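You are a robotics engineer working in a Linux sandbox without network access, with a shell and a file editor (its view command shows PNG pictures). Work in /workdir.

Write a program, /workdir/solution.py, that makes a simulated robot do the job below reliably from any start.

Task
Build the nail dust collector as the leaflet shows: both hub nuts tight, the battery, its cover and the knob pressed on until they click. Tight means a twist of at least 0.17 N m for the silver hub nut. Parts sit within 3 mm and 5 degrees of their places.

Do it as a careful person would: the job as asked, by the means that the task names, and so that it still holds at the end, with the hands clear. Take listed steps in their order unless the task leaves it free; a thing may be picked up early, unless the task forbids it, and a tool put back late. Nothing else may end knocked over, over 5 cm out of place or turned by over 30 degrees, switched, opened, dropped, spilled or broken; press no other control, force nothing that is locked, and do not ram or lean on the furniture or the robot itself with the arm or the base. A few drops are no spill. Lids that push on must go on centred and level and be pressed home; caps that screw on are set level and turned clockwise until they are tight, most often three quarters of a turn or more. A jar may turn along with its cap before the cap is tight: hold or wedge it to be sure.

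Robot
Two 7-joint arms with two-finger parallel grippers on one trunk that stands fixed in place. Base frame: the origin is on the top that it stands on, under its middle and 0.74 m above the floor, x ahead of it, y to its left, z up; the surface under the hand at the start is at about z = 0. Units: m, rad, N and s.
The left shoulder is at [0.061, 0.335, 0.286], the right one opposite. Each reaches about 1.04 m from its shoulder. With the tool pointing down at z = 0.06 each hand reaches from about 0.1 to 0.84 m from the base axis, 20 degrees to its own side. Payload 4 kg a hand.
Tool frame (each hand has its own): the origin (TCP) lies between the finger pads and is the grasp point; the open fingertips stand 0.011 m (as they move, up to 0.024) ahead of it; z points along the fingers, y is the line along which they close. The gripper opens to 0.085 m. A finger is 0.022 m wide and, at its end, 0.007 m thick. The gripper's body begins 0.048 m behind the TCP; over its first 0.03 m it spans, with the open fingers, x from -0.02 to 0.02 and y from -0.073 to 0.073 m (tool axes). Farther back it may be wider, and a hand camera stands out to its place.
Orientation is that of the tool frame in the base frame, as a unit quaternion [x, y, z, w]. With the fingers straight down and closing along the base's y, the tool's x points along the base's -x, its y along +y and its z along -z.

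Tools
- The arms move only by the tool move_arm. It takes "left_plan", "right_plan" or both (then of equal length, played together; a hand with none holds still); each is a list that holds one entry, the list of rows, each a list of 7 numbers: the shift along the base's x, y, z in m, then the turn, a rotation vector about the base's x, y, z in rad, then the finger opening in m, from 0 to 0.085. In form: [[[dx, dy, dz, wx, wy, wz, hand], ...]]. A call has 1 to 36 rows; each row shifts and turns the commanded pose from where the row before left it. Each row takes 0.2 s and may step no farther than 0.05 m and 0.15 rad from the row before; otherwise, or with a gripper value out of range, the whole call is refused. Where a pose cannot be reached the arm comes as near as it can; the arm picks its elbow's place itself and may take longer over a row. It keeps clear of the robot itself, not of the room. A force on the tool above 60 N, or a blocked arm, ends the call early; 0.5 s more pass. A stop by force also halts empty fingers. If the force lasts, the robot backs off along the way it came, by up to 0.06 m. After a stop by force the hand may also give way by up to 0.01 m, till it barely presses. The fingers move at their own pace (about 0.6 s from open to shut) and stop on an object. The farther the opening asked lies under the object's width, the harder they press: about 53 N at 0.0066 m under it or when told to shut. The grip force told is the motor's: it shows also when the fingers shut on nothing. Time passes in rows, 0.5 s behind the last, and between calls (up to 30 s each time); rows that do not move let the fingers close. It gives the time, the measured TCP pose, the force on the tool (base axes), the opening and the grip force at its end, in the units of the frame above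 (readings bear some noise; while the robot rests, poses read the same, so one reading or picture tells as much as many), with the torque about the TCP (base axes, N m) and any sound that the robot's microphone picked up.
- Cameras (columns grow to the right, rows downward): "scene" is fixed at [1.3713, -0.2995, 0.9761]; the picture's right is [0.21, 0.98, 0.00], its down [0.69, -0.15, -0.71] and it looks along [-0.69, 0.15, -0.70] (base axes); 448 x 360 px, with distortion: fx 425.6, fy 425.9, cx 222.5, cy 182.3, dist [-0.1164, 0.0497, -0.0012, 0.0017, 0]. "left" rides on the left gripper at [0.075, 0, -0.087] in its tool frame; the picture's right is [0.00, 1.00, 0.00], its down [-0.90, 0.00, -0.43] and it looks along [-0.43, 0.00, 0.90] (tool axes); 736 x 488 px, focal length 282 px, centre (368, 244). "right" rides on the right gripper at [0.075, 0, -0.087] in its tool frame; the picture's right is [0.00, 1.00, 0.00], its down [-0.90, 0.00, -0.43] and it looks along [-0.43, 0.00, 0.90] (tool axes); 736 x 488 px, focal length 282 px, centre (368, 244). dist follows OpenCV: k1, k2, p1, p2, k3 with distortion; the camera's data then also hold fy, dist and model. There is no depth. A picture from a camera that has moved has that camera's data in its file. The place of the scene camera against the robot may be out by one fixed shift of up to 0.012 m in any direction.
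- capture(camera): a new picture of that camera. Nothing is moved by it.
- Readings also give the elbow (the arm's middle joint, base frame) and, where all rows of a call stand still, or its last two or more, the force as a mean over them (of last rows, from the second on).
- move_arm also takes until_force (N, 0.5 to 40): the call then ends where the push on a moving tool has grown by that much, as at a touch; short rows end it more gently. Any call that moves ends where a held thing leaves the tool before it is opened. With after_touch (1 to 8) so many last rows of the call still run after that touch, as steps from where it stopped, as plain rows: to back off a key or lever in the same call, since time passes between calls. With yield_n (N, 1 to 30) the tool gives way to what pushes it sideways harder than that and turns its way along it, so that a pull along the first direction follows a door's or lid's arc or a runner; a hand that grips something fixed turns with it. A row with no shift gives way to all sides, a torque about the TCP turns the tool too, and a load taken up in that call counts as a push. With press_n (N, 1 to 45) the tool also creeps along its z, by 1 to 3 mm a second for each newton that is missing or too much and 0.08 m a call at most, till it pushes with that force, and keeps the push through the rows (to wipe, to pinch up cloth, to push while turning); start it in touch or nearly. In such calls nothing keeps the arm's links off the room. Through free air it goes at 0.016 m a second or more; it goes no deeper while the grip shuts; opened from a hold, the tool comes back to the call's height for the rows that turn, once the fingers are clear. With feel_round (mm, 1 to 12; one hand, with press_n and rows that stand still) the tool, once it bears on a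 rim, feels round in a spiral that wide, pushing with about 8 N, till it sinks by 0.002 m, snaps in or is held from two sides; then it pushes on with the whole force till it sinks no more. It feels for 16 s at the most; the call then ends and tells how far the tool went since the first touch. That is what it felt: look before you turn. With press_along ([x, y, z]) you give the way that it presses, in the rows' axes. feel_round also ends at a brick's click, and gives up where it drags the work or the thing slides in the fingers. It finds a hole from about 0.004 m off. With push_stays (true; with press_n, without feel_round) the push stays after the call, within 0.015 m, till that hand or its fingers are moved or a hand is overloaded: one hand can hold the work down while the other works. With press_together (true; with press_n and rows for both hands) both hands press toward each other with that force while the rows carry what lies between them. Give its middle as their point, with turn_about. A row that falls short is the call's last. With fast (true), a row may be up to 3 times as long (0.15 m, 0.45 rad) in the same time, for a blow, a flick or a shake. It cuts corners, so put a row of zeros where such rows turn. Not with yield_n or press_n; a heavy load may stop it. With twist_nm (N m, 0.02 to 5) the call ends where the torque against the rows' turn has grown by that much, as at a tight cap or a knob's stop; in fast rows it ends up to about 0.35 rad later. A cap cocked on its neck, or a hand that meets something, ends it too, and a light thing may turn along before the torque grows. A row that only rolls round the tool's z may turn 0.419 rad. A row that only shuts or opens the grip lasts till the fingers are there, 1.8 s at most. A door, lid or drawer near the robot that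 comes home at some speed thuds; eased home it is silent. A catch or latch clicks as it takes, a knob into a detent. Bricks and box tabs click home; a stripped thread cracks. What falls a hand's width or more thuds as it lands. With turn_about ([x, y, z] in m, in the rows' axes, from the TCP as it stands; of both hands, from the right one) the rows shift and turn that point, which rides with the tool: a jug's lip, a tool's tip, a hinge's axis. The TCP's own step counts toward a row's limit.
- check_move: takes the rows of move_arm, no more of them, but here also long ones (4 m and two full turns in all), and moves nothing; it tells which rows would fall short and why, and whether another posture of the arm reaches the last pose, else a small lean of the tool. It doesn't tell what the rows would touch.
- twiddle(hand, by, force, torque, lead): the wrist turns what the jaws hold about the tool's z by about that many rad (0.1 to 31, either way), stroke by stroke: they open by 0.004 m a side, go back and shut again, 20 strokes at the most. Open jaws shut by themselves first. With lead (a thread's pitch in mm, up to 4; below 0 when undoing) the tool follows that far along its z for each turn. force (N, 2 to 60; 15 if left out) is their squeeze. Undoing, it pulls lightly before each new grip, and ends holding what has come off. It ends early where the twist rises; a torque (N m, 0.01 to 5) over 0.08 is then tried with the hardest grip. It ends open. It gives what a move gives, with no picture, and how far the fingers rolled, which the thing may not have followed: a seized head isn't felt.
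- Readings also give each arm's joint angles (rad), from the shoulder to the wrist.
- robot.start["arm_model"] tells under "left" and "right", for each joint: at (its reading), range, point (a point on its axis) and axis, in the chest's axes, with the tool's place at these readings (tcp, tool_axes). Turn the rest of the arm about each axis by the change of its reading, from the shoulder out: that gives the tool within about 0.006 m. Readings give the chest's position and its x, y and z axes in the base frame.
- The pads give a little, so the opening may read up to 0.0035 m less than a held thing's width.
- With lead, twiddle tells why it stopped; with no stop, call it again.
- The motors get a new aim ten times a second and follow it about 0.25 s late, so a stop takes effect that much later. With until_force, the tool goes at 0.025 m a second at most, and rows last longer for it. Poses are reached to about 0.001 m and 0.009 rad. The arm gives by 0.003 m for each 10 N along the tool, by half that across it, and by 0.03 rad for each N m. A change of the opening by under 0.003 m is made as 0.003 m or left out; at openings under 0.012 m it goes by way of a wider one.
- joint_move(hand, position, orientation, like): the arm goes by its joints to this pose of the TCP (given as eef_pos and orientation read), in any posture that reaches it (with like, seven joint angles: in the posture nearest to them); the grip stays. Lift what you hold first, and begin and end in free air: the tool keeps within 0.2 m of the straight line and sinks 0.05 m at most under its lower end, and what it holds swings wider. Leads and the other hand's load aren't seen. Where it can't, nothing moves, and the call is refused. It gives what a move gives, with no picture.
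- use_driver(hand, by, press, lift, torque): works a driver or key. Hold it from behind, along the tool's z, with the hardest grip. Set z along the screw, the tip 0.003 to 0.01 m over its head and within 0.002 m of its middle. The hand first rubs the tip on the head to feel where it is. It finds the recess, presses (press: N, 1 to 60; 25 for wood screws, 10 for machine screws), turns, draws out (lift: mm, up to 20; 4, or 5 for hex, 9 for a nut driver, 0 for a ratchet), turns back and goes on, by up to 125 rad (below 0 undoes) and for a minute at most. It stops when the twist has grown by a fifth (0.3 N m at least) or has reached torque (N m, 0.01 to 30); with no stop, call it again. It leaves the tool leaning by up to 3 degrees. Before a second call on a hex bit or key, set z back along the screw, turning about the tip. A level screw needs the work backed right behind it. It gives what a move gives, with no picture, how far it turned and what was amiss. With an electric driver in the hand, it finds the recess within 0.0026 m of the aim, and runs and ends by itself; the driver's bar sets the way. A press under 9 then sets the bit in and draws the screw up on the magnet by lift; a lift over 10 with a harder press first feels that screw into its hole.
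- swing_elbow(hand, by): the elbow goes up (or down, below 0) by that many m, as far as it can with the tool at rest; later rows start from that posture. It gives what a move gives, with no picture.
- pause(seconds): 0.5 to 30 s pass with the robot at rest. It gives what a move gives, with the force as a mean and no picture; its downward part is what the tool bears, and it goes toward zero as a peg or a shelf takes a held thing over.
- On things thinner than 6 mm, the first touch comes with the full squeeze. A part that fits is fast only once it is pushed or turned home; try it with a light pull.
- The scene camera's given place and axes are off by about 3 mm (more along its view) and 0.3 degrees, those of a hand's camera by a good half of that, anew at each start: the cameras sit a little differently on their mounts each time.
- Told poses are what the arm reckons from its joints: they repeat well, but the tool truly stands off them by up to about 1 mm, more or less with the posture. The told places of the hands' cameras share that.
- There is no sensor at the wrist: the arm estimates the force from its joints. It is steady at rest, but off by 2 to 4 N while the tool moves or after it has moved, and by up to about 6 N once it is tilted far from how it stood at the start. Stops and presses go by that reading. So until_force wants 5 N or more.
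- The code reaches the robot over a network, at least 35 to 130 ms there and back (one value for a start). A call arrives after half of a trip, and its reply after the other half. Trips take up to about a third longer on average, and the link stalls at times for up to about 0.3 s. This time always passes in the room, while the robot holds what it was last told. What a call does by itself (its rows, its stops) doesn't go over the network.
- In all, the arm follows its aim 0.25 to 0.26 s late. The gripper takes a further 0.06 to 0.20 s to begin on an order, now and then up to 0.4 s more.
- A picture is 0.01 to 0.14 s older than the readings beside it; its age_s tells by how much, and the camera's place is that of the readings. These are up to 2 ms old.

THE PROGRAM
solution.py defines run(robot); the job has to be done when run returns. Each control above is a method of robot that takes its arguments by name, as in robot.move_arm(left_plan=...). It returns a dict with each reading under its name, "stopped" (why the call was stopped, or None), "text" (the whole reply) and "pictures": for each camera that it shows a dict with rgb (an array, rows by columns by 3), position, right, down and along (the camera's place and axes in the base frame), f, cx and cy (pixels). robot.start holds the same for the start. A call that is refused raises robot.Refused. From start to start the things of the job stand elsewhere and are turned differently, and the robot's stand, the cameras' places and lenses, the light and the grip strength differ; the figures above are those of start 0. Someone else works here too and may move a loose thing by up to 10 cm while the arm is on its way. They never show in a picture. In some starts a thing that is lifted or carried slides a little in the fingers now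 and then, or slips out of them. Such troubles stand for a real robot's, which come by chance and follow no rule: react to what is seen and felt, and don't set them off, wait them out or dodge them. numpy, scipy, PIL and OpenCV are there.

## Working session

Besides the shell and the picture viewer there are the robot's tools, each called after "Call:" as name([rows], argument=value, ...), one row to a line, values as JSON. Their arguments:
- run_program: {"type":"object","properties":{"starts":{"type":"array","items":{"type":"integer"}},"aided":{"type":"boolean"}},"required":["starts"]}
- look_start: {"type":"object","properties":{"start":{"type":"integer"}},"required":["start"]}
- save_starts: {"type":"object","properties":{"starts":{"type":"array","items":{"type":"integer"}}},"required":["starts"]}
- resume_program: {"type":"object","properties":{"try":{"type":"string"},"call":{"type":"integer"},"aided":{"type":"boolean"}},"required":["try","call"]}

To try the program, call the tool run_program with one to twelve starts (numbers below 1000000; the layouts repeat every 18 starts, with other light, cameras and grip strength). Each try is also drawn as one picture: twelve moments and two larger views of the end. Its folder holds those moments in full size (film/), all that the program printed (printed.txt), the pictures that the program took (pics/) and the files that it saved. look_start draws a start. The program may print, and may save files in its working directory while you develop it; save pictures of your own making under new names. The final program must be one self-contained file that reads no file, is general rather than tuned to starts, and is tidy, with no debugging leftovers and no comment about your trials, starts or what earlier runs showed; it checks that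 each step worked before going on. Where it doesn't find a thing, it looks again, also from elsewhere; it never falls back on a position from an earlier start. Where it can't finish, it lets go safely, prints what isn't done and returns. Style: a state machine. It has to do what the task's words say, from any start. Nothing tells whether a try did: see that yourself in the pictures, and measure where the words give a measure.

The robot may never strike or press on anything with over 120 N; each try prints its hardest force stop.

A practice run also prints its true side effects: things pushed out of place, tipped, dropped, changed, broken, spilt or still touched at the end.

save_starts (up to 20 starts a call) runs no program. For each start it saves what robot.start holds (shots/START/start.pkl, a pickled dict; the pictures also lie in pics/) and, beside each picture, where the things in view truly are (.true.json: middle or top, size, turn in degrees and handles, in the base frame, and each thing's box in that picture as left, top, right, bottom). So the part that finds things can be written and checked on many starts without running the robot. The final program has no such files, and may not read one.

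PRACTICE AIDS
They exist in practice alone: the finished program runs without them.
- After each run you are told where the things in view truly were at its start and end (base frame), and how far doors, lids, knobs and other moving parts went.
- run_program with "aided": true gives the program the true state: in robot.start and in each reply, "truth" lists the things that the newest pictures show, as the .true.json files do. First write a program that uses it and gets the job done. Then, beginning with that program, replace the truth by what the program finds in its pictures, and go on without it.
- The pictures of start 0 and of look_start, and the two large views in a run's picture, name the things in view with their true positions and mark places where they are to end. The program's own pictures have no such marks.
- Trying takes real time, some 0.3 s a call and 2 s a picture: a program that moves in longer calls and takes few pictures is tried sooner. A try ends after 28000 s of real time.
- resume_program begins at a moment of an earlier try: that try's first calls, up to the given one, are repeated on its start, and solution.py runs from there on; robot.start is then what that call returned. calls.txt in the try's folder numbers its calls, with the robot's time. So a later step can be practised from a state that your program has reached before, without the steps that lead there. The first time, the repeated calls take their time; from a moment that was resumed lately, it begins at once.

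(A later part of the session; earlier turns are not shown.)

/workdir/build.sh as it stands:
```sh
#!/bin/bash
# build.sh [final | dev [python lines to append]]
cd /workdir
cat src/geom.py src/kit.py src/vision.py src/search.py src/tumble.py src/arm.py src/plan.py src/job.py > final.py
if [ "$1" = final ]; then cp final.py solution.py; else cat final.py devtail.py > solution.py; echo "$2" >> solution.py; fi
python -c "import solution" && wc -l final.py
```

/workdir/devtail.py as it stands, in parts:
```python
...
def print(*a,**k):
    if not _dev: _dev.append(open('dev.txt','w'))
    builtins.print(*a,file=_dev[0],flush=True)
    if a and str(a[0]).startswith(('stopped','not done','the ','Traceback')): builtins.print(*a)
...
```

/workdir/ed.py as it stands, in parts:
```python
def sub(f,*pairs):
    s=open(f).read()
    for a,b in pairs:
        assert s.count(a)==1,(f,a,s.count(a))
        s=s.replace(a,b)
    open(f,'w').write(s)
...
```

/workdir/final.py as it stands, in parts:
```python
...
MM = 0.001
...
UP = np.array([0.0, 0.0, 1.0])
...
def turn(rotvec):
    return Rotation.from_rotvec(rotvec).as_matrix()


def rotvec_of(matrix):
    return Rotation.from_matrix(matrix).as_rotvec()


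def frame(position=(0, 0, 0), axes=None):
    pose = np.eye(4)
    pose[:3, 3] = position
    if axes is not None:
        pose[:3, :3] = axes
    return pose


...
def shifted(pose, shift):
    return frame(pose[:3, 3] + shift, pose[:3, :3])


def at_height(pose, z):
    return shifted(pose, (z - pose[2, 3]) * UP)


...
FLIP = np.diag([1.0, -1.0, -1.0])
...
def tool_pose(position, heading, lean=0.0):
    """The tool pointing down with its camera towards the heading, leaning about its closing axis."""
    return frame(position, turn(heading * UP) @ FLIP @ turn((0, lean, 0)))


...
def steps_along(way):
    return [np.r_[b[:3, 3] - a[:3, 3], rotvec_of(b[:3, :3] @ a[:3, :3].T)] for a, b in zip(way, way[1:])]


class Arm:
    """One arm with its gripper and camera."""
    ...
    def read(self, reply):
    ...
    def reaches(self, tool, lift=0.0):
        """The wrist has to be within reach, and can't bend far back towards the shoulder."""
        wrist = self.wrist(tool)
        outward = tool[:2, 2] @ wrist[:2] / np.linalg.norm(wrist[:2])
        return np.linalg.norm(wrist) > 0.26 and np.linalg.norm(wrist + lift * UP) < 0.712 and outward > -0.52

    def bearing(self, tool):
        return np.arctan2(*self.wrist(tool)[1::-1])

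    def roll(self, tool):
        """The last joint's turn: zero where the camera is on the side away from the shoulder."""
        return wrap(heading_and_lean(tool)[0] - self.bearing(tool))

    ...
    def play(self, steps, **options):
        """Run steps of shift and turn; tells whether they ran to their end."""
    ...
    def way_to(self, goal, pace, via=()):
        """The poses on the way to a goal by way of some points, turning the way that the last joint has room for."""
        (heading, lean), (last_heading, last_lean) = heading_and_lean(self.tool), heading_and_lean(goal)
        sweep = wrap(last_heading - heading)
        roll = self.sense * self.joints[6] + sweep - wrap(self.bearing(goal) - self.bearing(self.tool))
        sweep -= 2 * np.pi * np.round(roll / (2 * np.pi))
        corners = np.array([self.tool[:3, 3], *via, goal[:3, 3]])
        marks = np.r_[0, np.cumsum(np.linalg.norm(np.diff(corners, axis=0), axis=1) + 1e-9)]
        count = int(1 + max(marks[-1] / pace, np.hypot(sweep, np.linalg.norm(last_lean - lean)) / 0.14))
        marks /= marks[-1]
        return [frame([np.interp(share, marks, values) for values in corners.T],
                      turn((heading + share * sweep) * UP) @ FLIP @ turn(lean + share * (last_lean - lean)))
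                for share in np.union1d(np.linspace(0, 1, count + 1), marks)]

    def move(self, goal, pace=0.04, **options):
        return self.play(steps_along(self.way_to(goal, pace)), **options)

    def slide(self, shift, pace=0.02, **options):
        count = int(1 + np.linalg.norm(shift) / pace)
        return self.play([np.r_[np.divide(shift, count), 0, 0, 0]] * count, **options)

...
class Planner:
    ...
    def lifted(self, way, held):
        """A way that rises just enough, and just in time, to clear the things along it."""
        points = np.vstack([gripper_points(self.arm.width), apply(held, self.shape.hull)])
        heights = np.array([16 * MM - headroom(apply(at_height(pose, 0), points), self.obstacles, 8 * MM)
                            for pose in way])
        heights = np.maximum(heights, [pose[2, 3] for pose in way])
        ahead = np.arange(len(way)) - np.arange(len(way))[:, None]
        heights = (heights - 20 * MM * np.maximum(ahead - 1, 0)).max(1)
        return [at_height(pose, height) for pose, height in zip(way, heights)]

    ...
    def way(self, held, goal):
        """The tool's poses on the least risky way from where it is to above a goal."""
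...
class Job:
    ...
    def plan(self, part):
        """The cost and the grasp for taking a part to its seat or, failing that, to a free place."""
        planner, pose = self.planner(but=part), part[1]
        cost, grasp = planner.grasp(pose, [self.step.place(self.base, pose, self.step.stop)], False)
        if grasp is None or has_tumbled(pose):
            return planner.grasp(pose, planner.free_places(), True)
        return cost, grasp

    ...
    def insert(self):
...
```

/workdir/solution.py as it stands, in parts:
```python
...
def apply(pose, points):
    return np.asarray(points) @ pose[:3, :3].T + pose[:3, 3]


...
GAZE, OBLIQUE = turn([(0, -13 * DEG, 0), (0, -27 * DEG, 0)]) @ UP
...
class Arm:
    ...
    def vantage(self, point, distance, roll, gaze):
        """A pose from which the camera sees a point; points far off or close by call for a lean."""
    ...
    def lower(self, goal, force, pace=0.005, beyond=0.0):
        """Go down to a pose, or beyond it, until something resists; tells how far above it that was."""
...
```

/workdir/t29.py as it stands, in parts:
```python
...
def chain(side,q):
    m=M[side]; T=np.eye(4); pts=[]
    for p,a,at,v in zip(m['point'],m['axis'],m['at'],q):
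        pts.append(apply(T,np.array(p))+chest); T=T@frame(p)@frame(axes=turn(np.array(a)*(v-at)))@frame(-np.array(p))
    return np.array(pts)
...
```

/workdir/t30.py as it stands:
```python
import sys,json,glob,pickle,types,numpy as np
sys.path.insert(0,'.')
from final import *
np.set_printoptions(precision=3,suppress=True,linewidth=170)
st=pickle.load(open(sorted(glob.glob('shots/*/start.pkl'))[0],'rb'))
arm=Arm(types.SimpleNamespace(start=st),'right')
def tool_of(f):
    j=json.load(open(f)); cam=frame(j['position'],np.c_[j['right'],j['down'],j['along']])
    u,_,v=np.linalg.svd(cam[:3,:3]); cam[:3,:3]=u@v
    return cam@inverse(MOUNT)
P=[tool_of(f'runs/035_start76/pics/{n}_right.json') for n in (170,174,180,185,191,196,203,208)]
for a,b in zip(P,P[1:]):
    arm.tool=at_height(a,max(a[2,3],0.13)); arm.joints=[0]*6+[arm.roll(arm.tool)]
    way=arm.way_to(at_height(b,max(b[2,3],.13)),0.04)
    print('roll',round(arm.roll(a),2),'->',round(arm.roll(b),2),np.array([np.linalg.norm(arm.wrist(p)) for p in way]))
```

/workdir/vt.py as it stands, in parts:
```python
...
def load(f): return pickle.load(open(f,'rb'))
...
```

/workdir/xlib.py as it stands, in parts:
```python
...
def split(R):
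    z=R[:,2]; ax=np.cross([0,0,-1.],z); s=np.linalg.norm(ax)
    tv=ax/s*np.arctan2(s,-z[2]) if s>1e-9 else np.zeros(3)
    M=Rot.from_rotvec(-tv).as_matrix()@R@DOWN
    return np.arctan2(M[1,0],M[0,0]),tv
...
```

```bash
cd /workdir && cat > t31.py <<'E'
import sys,glob,re,numpy as np
sys.argv,args=sys.argv[:1],sys.argv[1:]
from t29 import *
for run in sorted(sum((glob.glob(a) for a in args),[])):
    try: states=[(int(m[3]),m[1]+' '+m[2]) for m in re.finditer(r'^== (\d+) (\w+) call (\d+)',open(run+'/dev.txt').read(),re.M)]; log=open(run+'/log.txt').read()
    except OSError: continue
    res=[]
    for blk in log.split('--- ')[1:]:
        for m in re.finditer(r'(left|right)_joint angles: \[(.*?)\]',blk):
            q=np.array(m[2].split(','),float); c=chain(m[1],q); k=int(blk.split()[0])
            s,e,w=c[1],c[3],c[5]; n=(w-s)/np.linalg.norm(w-s); off=(e-s)-n*((e-s)@n); up=UP-n*n[2]
            sw=np.degrees(np.arccos(off@up/np.linalg.norm(off)/np.linalg.norm(up)))
            res.append((k,e[2],np.linalg.norm(w-s),sw,q[3]))
    R=np.array(res[8:]); st_=lambda k:([s for c,s in states if c<k] or ['?'])[-1]
    a,b,c=R[R[:,1].argmin()],R[R[:,2].argmax()],R[R[:,3].argmax()]
    far=R[R[:,2]>0.6]
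    print(run[5:],'lowest elbow %.3f %s (swivel %d)| reach %.3f %s q4 %.2f| swivel %d at reach %.2f %s | swivel when far %d'%(a[1],st_(a[0]),a[3],b[2],st_(b[0]),b[4],c[3],c[2],st_(c[0]),far[:,3].max() if len(far) else 0))
E
python t31.py 'runs/018_*' 'runs/019_*' 'runs/034_*' 2>&1 | cut -c1-190
```

```text
018_start40 lowest elbow 0.446 12 pick (swivel 12)| reach 0.709 12 carry q4 0.54| swivel 46 at reach 0.55 0 take_position | swivel when far 18
018_start41 lowest elbow 0.449 12 pick (swivel 12)| reach 0.706 12 carry q4 0.56| swivel 41 at reach 0.60 0 take_position | swivel when far 17
018_start42 lowest elbow 0.452 12 pick (swivel 0)| reach 0.706 12 carry q4 0.57| swivel 38 at reach 0.61 0 inspect | swivel when far 38
018_start43 lowest elbow 0.445 12 pick (swivel 13)| reach 0.708 12 carry q4 0.55| swivel 36 at reach 0.59 0 take_position | swivel when far 19
018_start44 lowest elbow 0.428 12 pick (swivel 12)| reach 0.718 12 carry q4 0.43| swivel 48 at reach 0.58 0 take_position | swivel when far 13
018_start45 lowest elbow 0.498 12 pick (swivel 10)| reach 0.707 0 survey q4 0.56| swivel 31 at reach 0.43 4 screw | swivel when far 30
018_start46 lowest elbow 0.445 12 pick (swivel 13)| reach 0.707 12 carry q4 0.56| swivel 40 at reach 0.60 0 take_position | swivel when far 18
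018_start47 lowest elbow 0.443 12 pick (swivel 12)| reach 0.708 12 carry q4 0.55| swivel 49 at reach 0.59 0 take_position | swivel when far 13
018_start48 lowest elbow 0.433 12 pick (swivel 12)| reach 0.716 12 carry q4 0.46| swivel 32 at reach 0.48 5 screw | swivel when far 19
018_start49 lowest elbow 0.450 12 pick (swivel 0)| reach 0.723 13 carry q4 0.37| swivel 37 at reach 0.62 0 take_position | swivel when far 37
018_start50 lowest elbow 0.442 3 pick (swivel 2)| reach 0.710 11 carry q4 0.53| swivel 46 at reach 0.53 0 take_position | swivel when far 19
018_start51 lowest elbow 0.436 6 pick (swivel 9)| reach 0.710 6 approach q4 0.53| swivel 37 at reach 0.61 0 take_position | swivel when far 37
019_start52 lowest elbow 0.430 12 pick (swivel 12)| reach 0.718 12 carry q4 0.44| swivel 31 at reach 0.48 5 screw | swivel when far 19
019_start53 lowest elbow 0.447 12 pick (swivel 0)| reach 0.707 12 carry q4 0.56| swivel 50 at reach 0.57 0 take_position | swivel when far 48
019_start54 lowest elbow 0.431 12 pick (swivel 12)| reach 0.717 12 carry q4 0.45| swivel 46 at reach 0.60 0 take_position | swivel when far 19
019_start55 lowest elbow 0.354 1 survey (swivel 43)| reach 0.735 1 survey q4 0.02| swivel 61 at reach 0.56 0 take_position | swivel when far 47
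019_start56 lowest elbow 0.446 12 pick (swivel 0)| reach 0.711 12 carry q4 0.52| swivel 60 at reach 0.54 0 take_position | swivel when far 30
019_start57 lowest elbow 0.445 12 pick (swivel 0)| reach 0.711 12 carry q4 0.52| swivel 25 at reach 0.59 0 calibrate | swivel when far 22
019_start58 lowest elbow 0.447 12 pick (swivel 12)| reach 0.707 12 carry q4 0.56| swivel 41 at reach 0.58 0 take_position | swivel when far 22
019_start59 lowest elbow 0.452 12 pick (swivel 12)| reach 0.706 12 carry q4 0.57| swivel 38 at reach 0.60 0 take_position | swivel when far 38
019_start60 lowest elbow 0.380 4 survey (swivel 15)| reach 0.735 4 survey q4 0.04| swivel 81 at reach 0.32 4 survey | swivel when far 72
019_start62 lowest elbow 0.430 12 pick (swivel 11)| reach 0.720 12 carry q4 0.41| swivel 60 at reach 0.53 0 take_position | swivel when far 19
034_start64 lowest elbow 0.448 12 pick (swivel 14)| reach 0.698 12 approach q4 0.64| swivel 44 at reach 0.58 0 take_position | swivel when far 14
034_start65 lowest elbow 0.446 12 pick (swivel 13)| reach 0.701 12 approach q4 0.61| swivel 47 at reach 0.53 0 take_position | swivel when far 18
034_start66 lowest elbow 0.433 12 pick (swivel 14)| reach 0.709 12 approach q4 0.54| swivel 43 at reach 0.61 0 take_position | swivel when far 43
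034_start67 lowest elbow 0.448 12 pick (swivel 0)| reach 0.700 12 approach q4 0.63| swivel 65 at reach 0.54 0 take_position | swivel when far 23
034_start68 lowest elbow 0.440 11 pick (swivel 0)| reach 0.701 10 approach q4 0.61| swivel 32 at reach 0.47 4 screw | swivel when far 31
034_start69 lowest elbow 0.434 6 pick (swivel 9)| reach 0.712 6 approach q4 0.51| swivel 46 at reach 0.53 0 take_position | swivel when far 15
034_start70 lowest elbow 0.432 12 pick (swivel 13)| reach 0.713 12 approach q4 0.50| swivel 50 at reach 0.58 0 take_position | swivel when far 17
034_start71 lowest elbow 0.448 12 pick (swivel 1)| reach 0.702 12 approach q4 0.61| swivel 44 at reach 0.57 0 take_position | swivel when far 20
034_start72 lowest elbow 0.430 12 pick (swivel 14)| reach 0.711 12 approach q4 0.52| swivel 49 at reach 0.59 0 take_position | swivel when far 18
034_start73 lowest elbow 0.440 3 pick (swivel 3)| reach 0.699 10 approach q4 0.63| swivel 58 at reach 0.56 0 take_position | swivel when far 19
034_start74 lowest elbow 0.445 12 pick (swivel 1)| reach 0.703 12 approach q4 0.60| swivel 31 at reach 0.65 0 take_position | swivel when far 31
034_start75 lowest elbow 0.446 12 pick (swivel 1)| reach 0.700 12 approach q4 0.63| swivel 32 at reach 0.63 0 take_position | swivel when far 32
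```

```bash
cd /workdir && rm -rf src_old10 && cp -r src src_old10 && sed -n 1,16p src/arm.py && cat ed.py && python - <<'E'
import pickle,glob
st=pickle.load(open(sorted(glob.glob('shots/*/start.pkl'))[0],'rb'))
print(st['arm_model']['right']['range'])
E
grep -n "slide(\|steps_along\|way_to(" src/*.py
```

```text
# ---------------------------------------------------------------- the arm

OPEN = 85 * MM
WRIST = 0.31
STILL = np.zeros(6)
FLIP = np.diag([1.0, -1.0, -1.0])
MOUNT = frame((0.075, 0, -0.0875), turn((0, -25.48 * DEG, 0)) @ turn(90 * DEG * UP))


def tool_pose(position, heading, lean=0.0):
    """The tool pointing down with its camera towards the heading, leaning about its closing axis."""
    return frame(position, turn(heading * UP) @ FLIP @ turn((0, lean, 0)))


def sub(f,*pairs):
    s=open(f).read()
    for a,b in pairs:
        assert s.count(a)==1,(f,a,s.count(a))
        s=s.replace(a,b)
    open(f,'w').write(s)
def between(f,a,b,new):
    s=open(f).read(); assert s.count(a)==1,(f,a,s.count(a)); i=s.index(a); j=s.index(b,i+1) if b else len(s)
    open(f,'w').write(s[:i]+new+s[j:])
[[-3.05433, 3.05433], [-2.19911, 2.19911], [-3.05433, 3.05433], [0.03491, 2.53073], [-3.05433, 3.05433], [-2.04204, 2.04204], [-3.05433, 3.05433]]
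src/arm.py:25:def steps_along(way):
src/arm.py:95:    def way_to(self, goal, pace, via=()):
src/arm.py:110:        return self.play(steps_along(self.way_to(goal, pace)), **options)
src/arm.py:112:    def slide(self, shift, pace=0.02, **options):
src/arm.py:122:            if not self.play([gain * step for step in steps_along(self.way_to(goal, 0.01))] + [STILL] * 2):
src/job.py:68:        self.arm.play(steps_along(self.arm.way_to(way[0], 0.015) + way[1:]))
src/job.py:91:        arm.slide(max(0.0, 0.25 - arm.tool[2, 3]) * UP)
src/job.py:336:        self.arm.slide(0.05 * UP)
src/job.py:359:        self.arm.slide(0.04 * UP)
src/job.py:448:        arm.slide((0.35 * MM * max(arm.force[2], 0) + 8 * MM) * UP, 0.01)
src/job.py:450:        arm.slide(0.03 * UP)
src/job.py:468:        self.arm.slide(0.02 * UP)
src/job.py:470:        self.arm.slide(0.02 * UP)
src/plan.py:185:            way = self.lifted(arm.way_to(at_height(goal, height), 0.02, via)[:-1] + [goal], held)
```

```bash
cd /workdir && python - <<'E'
from ed import *
sub('src/arm.py',
('WRIST = 0.31\n','WRIST = 0.31\nREACH = 0.712\n'),
('np.linalg.norm(wrist + lift * UP) < 0.712 and','np.linalg.norm(wrist + lift * UP) < REACH and'),
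('''    return [np.r_[b[:3, 3] - a[:3, 3], rotvec_of(b[:3, :3] @ a[:3, :3].T)] for a, b in zip(way, way[1:])]
''','''    legs = [np.r_[b[:3, 3] - a[:3, 3], rotvec_of(b[:3, :3] @ a[:3, :3].T)] for a, b in zip(way, way[1:])]
    counts = [int(1 + np.linalg.norm(leg[:3]) / 0.045) for leg in legs]
    return [leg / count for leg, count in zip(legs, counts) for _ in range(count)]
'''),
('''    def bearing(self, tool):
''','''    def drawn_in(self, tool):
        """A pose, drawn towards the shoulder where it would stretch the arm straight and let the elbow drop."""
        wrist = self.wrist(tool)
        share = np.sqrt(max((REACH + 5 * MM) ** 2 - wrist[2] ** 2, 0)) / np.linalg.norm(wrist[:2])
        return shifted(tool, min(share - 1, 0) * wrist * (1, 1, 0))

    def bearing(self, tool):
'''),
('''        return [frame([np.interp(share, marks, values) for values in corners.T],
                      turn((heading + share * sweep) * UP) @ FLIP @ turn(lean + share * (last_lean - lean)))
                for share in np.union1d(np.linspace(0, 1, count + 1), marks)]
''','''        way = [frame([np.interp(share, marks, values) for values in corners.T],
                     turn((heading + share * sweep) * UP) @ FLIP @ turn(lean + share * (last_lean - lean)))
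               for share in np.union1d(np.linspace(0, 1, count + 1), marks)]
        return way[:1] + [self.drawn_in(pose) for pose in way[1:]]
'''),
('''    def slide(self, shift, pace=0.02, **options):
        count = int(1 + np.linalg.norm(shift) / pace)
        return self.play([np.r_[np.divide(shift, count), 0, 0, 0]] * count, **options)
''','''    def slide(self, shift, pace=0.02):
        return self.move(shifted(self.tool, shift), pace)
'''))
sub('src/plan.py',
('return [at_height(pose, height) for pose, height in zip(way, heights)]','return [self.arm.drawn_in(at_height(pose, height)) for pose, height in zip(way, heights)]'))
E
./build.sh final && python t30.py && cat > t32.py <<'E'
import sys,glob,pickle,types,numpy as np
sys.path.insert(0,'.')
import final as N, solution_final_035 as O
st=pickle.load(open(sorted(glob.glob('shots/*/start.pkl'))[0],'rb'))
rng=np.random.default_rng(0)
for side in ('left','right'):
    n,o=(M.Arm(types.SimpleNamespace(start=st),side) for M in (N,O))
    def pose():
        while True:
            p=N.tool_pose((rng.uniform(.2,.95),rng.uniform(-.5,.5),rng.uniform(.02,.3)),rng.uniform(-np.pi,np.pi),rng.choice([0,.17,.35,-.35,.7,-.9]))
            if n.reaches(p) and abs(n.roll(p))<2.3: return p
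    worst=np.zeros(5); same=0; over=0; tot=1500
    for _ in range(tot):
        a,b=pose(),pose()
        for arm in (n,o): arm.tool=a; arm.joints=[0]*6+[arm.sense*arm.roll(a)]
        wn,wo=n.way_to(b,.04),o.way_to(b,.04); s=np.array(N.steps_along(wn))
        same+=np.allclose(wn,wo); over+=max(np.linalg.norm(o.wrist(p)) for p in wo)>.735
        worst=np.maximum(worst,[max(np.linalg.norm(n.wrist(p)) for p in wn),np.linalg.norm(s[:,:3],axis=1).max(),np.linalg.norm(s[:,3:],axis=1).max(),np.abs(wn[-1]-b).max(),np.abs(s[:,:3].sum(0)-(b-a)[:3,3]).max()])
        rows=[]; n.play=lambda steps,**k: rows.append(np.array(steps)); n.slide(0*N.UP); n.slide(-.03*N.UP)
        assert np.abs(rows[0]).max()<1e-6 and np.abs(rows[1][:,3:]).max()<1e-6 and abs(rows[1][:,2].sum()+.03)<1e-9
    print(side,'unchanged',same,'old over full stretch',over,'of',tot,'| new: reach, step, turn, end error, sum error',worst.round(4))
E
python t32.py
```

```text
1622 final.py
roll -0.8 -> 1.34 [0.685 0.691 0.696 0.7   0.703 0.705 0.707 0.707 0.707 0.706 0.706 0.705 0.705 0.706 0.708]
roll 1.34 -> 0.01 [0.708 0.71  0.711 0.711 0.71  0.709 0.706 0.702 0.698 0.693 0.687]
roll 0.01 -> -1.34 [0.687 0.693 0.698 0.703 0.706 0.709 0.711 0.711 0.711 0.71  0.708]
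roll -1.34 -> 0.39 [0.708 0.714 0.717 0.717 0.717 0.717 0.717 0.717 0.717 0.717 0.717 0.717 0.717]
roll 0.39 -> 0.01 [0.721 0.717 0.717 0.714 0.708]
roll 0.01 -> -1.34 [0.708 0.709 0.709 0.707 0.704 0.698 0.691 0.683 0.675 0.666 0.657]
roll -1.34 -> 1.34 [0.657 0.658 0.66  0.664 0.669 0.674 0.68  0.686 0.691 0.696 0.7   0.703 0.705 0.706 0.706 0.704 0.701 0.696 0.691 0.684 0.676 0.668]
left unchanged 1442 old over full stretch 42 of 1500 | new: reach, step, turn, end error, sum error [0.717  0.0444 0.14   0.     0.    ]
right unchanged 1435 old over full stretch 49 of 1500 | new: reach, step, turn, end error, sum error [0.717  0.0418 0.14   0.     0.    ]
```

```bash
cd /workdir && cat > probe_tail.py <<'E'


def run(robot):
    arm = Arm(robot, "right")
    point = apply(arm.tool, arm.mount[:3, 3] + 0.2 * GAZE)
    for shift in (0, 0.02, -0.02):
        for roll in (1.3, 0, -1.3):
            goal = arm.vantage(point + (shift, 0, 0), 0.2, roll, GAZE)
            arm.move(at_height(arm.tool, 0.13), 0.015)
            arm.move(at_height(goal, 0.13))
            arm.lower(goal, 8)
            print(roll, np.round(arm.joints, 2), "elbow z", robot.pause(seconds=0.5)["right_elbow"][2])
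    arm.slide((0.25 - arm.tool[2, 3]) * UP)
    print("raised", np.round(arm.joints, 2))
    arm.move(tool_pose((0.45, -0.17, 0.36), 0.6))
    print([t for t in robot.capture(camera="right")["truth"] if "leaflet" in str(t)])
E
cat solution_final_035.py probe_tail.py > solution.py
```

```text
(no output)
```

Call:
resume_program(try="035_start76", call=158, aided=true)

```text
start 76: the program ran to its end; ended at 348 s after 42 calls; force stops 0; side effects: none; picture: runs/044_start76/film.png
truly, at the start (base frame, m): dust collector base middle [0.487, -0.107, 0.029], turned 135.0 degrees; fan motor middle [0.481, 0.149, 0.037], turned 141.0 degrees; fan impeller middle [0.421, 0.067, 0.018], turned 135.0 degrees; pleated dust filter middle [0.336, -0.018, 0.021], turned 135.0 degrees; fan motor middle [0.389, 0.245, 0.037], turned 163.0 degrees; fan impeller middle [0.33, 0.176, 0.018], turned 130.0 degrees; pleated dust filter middle [0.259, 0.059, 0.021], turned 135.0 degrees; fan shroud middle [0.61, -0.301, 0.046], turned 135.0 degrees; steel grille middle [0.761, -0.147, 0.018], turned 135.0 degrees; wrist rest middle [0.687, -0.221, 0.048], turned 135.0 degrees; silver hub nut middle [0.633, -0.06, 0.014], turned 135.0 degrees; silver hub nut middle [0.59, -0.018, 0.014], turned 135.0 degrees; orange battery pack middle [0.661, -0.01, 0.02], turned 135.0 degrees; battery cover middle [0.58, 0.071, 0.015], turned 135.0 degrees; speed knob middle [0.536, 0.034, 0.016], turned 135.0 degrees; dust collector leaflet middle [0.282, -0.253, 0.133], turned 128.0 degrees
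truly, at the end (base frame, m): dust collector base middle [0.487, -0.107, 0.029], turned 135.0 degrees; fan motor middle [0.515, -0.142, 0.049], turned 135.0 degrees; fan impeller middle [0.421, 0.067, 0.018], turned 135.0 degrees; pleated dust filter middle [0.336, -0.018, 0.021], turned 135.0 degrees; fan motor middle [0.389, 0.245, 0.037], turned 163.0 degrees; fan impeller middle [0.33, 0.176, 0.018], turned 130.0 degrees; pleated dust filter middle [0.26, 0.059, 0.021], turned 135.0 degrees; fan shroud middle [0.61, -0.301, 0.046], turned 135.0 degrees; steel grille middle [0.761, -0.147, 0.018], turned 135.0 degrees; wrist rest middle [0.687, -0.221, 0.048], turned 135.0 degrees; silver hub nut middle [0.633, -0.06, 0.014], turned 135.0 degrees; silver hub nut middle [0.59, -0.018, 0.014], turned 135.0 degrees; orange battery pack middle [0.661, -0.01, 0.02], turned 135.0 degrees; battery cover middle [0.58, 0.071, 0.015], turned 135.0 degrees; speed knob middle [0.536, 0.034, 0.016], turned 135.0 degrees; dust collector leaflet middle [0.26, -0.206, 0.133], turned 128.0 degrees
1.3 [ 0.49  1.35  0.2   0.03 -0.22  1.7  -0.27] elbow z 0.3781
0 [ 0.55  1.05  0.17  0.77 -0.16  1.16  0.07] elbow z 0.494
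-1.3 [ 0.62  1.13  0.35  0.6  -0.34  1.27 -1.22] elbow z 0.4632
1.3 [ 0.76  1.42  1.96  0.56 -1.77  1.73  0.79] elbow z 0.346
0 [ 0.78  1.44  1.87  0.66 -1.8   1.7   0.35] elbow z 0.3351
-1.3 [ 0.98  1.41  1.71  1.01 -1.69  1.47 -0.78] elbow z 0.3449
1.3 [ 0.8   1.4   1.77  0.76 -1.68  1.67  1.76] elbow z 0.349
0 [ 0.92  1.4   1.75  0.92 -1.64  1.66  0.51] elbow z 0.35
-1.3 [ 0.9   1.39  1.72  0.77 -1.62  1.64 -0.92] elbow z 0.3551
raised [ 0.74  1.19  1.7   0.39 -1.56  1.8  -1.13]
[{'name': 'dust collector leaflet', 'centre': [0.26, -0.206, 0.133], 'size': [0.42, 0.193, 0.265], 'yaw': 128.0, 'tilt': 0, 'foot_top_z': [0.0, 0.265]}]
```

```bash
cd /workdir && cat final.py probe_tail.py > solution.py
```

```text
(no output)
```

Call:
resume_program(try="035_start76", call=158, aided=true)

```text
start 76: the program ran to its end; ended at 347 s after 39 calls; force stops 0; side effects: none; picture: runs/045_start76/film.png
truly, at the start (base frame, m): dust collector base middle [0.487, -0.107, 0.029], turned 135.0 degrees; fan motor middle [0.481, 0.149, 0.037], turned 141.0 degrees; fan impeller middle [0.421, 0.067, 0.018], turned 135.0 degrees; pleated dust filter middle [0.336, -0.018, 0.021], turned 135.0 degrees; fan motor middle [0.389, 0.245, 0.037], turned 163.0 degrees; fan impeller middle [0.33, 0.176, 0.018], turned 130.0 degrees; pleated dust filter middle [0.259, 0.059, 0.021], turned 135.0 degrees; fan shroud middle [0.61, -0.301, 0.046], turned 135.0 degrees; steel grille middle [0.761, -0.147, 0.018], turned 135.0 degrees; wrist rest middle [0.687, -0.221, 0.048], turned 135.0 degrees; silver hub nut middle [0.633, -0.06, 0.014], turned 135.0 degrees; silver hub nut middle [0.59, -0.018, 0.014], turned 135.0 degrees; orange battery pack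 middle [0.661, -0.01, 0.02], turned 135.0 degrees; battery cover middle [0.58, 0.071, 0.015], turned 135.0 degrees; speed knob middle [0.536, 0.034, 0.016], turned 135.0 degrees; dust collector leaflet middle [0.282, -0.253, 0.133], turned 128.0 degrees
truly, at the end (base frame, m): dust collector base middle [0.487, -0.107, 0.029], turned 135.0 degrees; fan motor middle [0.515, -0.142, 0.049], turned 135.0 degrees; fan impeller middle [0.421, 0.067, 0.018], turned 135.0 degrees; pleated dust filter middle [0.336, -0.018, 0.021], turned 135.0 degrees; fan motor middle [0.389, 0.245, 0.037], turned 163.0 degrees; fan impeller middle [0.33, 0.176, 0.018], turned 130.0 degrees; pleated dust filter middle [0.26, 0.059, 0.021], turned 135.0 degrees; fan shroud middle [0.61, -0.301, 0.046], turned 135.0 degrees; steel grille middle [0.761, -0.147, 0.018], turned 135.0 degrees; wrist rest middle [0.687, -0.221, 0.048], turned 135.0 degrees; silver hub nut middle [0.633, -0.06, 0.014], turned 135.0 degrees; silver hub nut middle [0.59, -0.018, 0.014], turned 135.0 degrees; orange battery pack middle [0.661, -0.01, 0.02], turned 135.0 degrees; battery cover middle [0.58, 0.071, 0.015], turned 135.0 degrees; speed knob middle [0.536, 0.034, 0.016], turned 135.0 degrees; dust collector leaflet middle [0.282, -0.253, 0.133], turned 128.0 degrees
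1.3 [ 0.4   1.14 -0.2   0.56  0.18  1.27  1.29] elbow z 0.4611
0 [ 0.49  1.05 -0.01  0.76  0.    1.16  0.  ] elbow z 0.4951
-1.3 [ 0.58  1.14  0.19  0.56 -0.18  1.28 -1.28] elbow z 0.462
1.3 [ 0.35  0.99 -0.2   0.98  0.2   0.84  1.23] elbow z 0.518
0 [ 0.49  1.11  0.04  0.62 -0.04  1.23  0.02] elbow z 0.472
-1.3 [ 0.62  0.98  0.25  0.98 -0.26  0.85 -1.2 ] elbow z 0.518
1.3 [ 0.41  1.06 -0.16  0.74  0.14  1.17  1.29] elbow z 0.4901
0 [ 0.55  1.    0.11  0.88 -0.11  1.1   0.05] elbow z 0.5132
-1.3 [ 0.65  1.07  0.34  0.74 -0.32  1.2  -1.21] elbow z 0.4869
raised [ 0.62  0.99  0.34  0.47 -0.3   1.53 -1.26]
[{'name': 'dust collector leaflet', 'centre': [0.282, -0.253, 0.133], 'size': [0.42, 0.193, 0.265], 'yaw': 128.0, 'tilt': 0, 'foot_top_z': [0.0, 0.265]}]
```

```bash
cd /workdir && ./build.sh final
```

```text
1622 final.py
```

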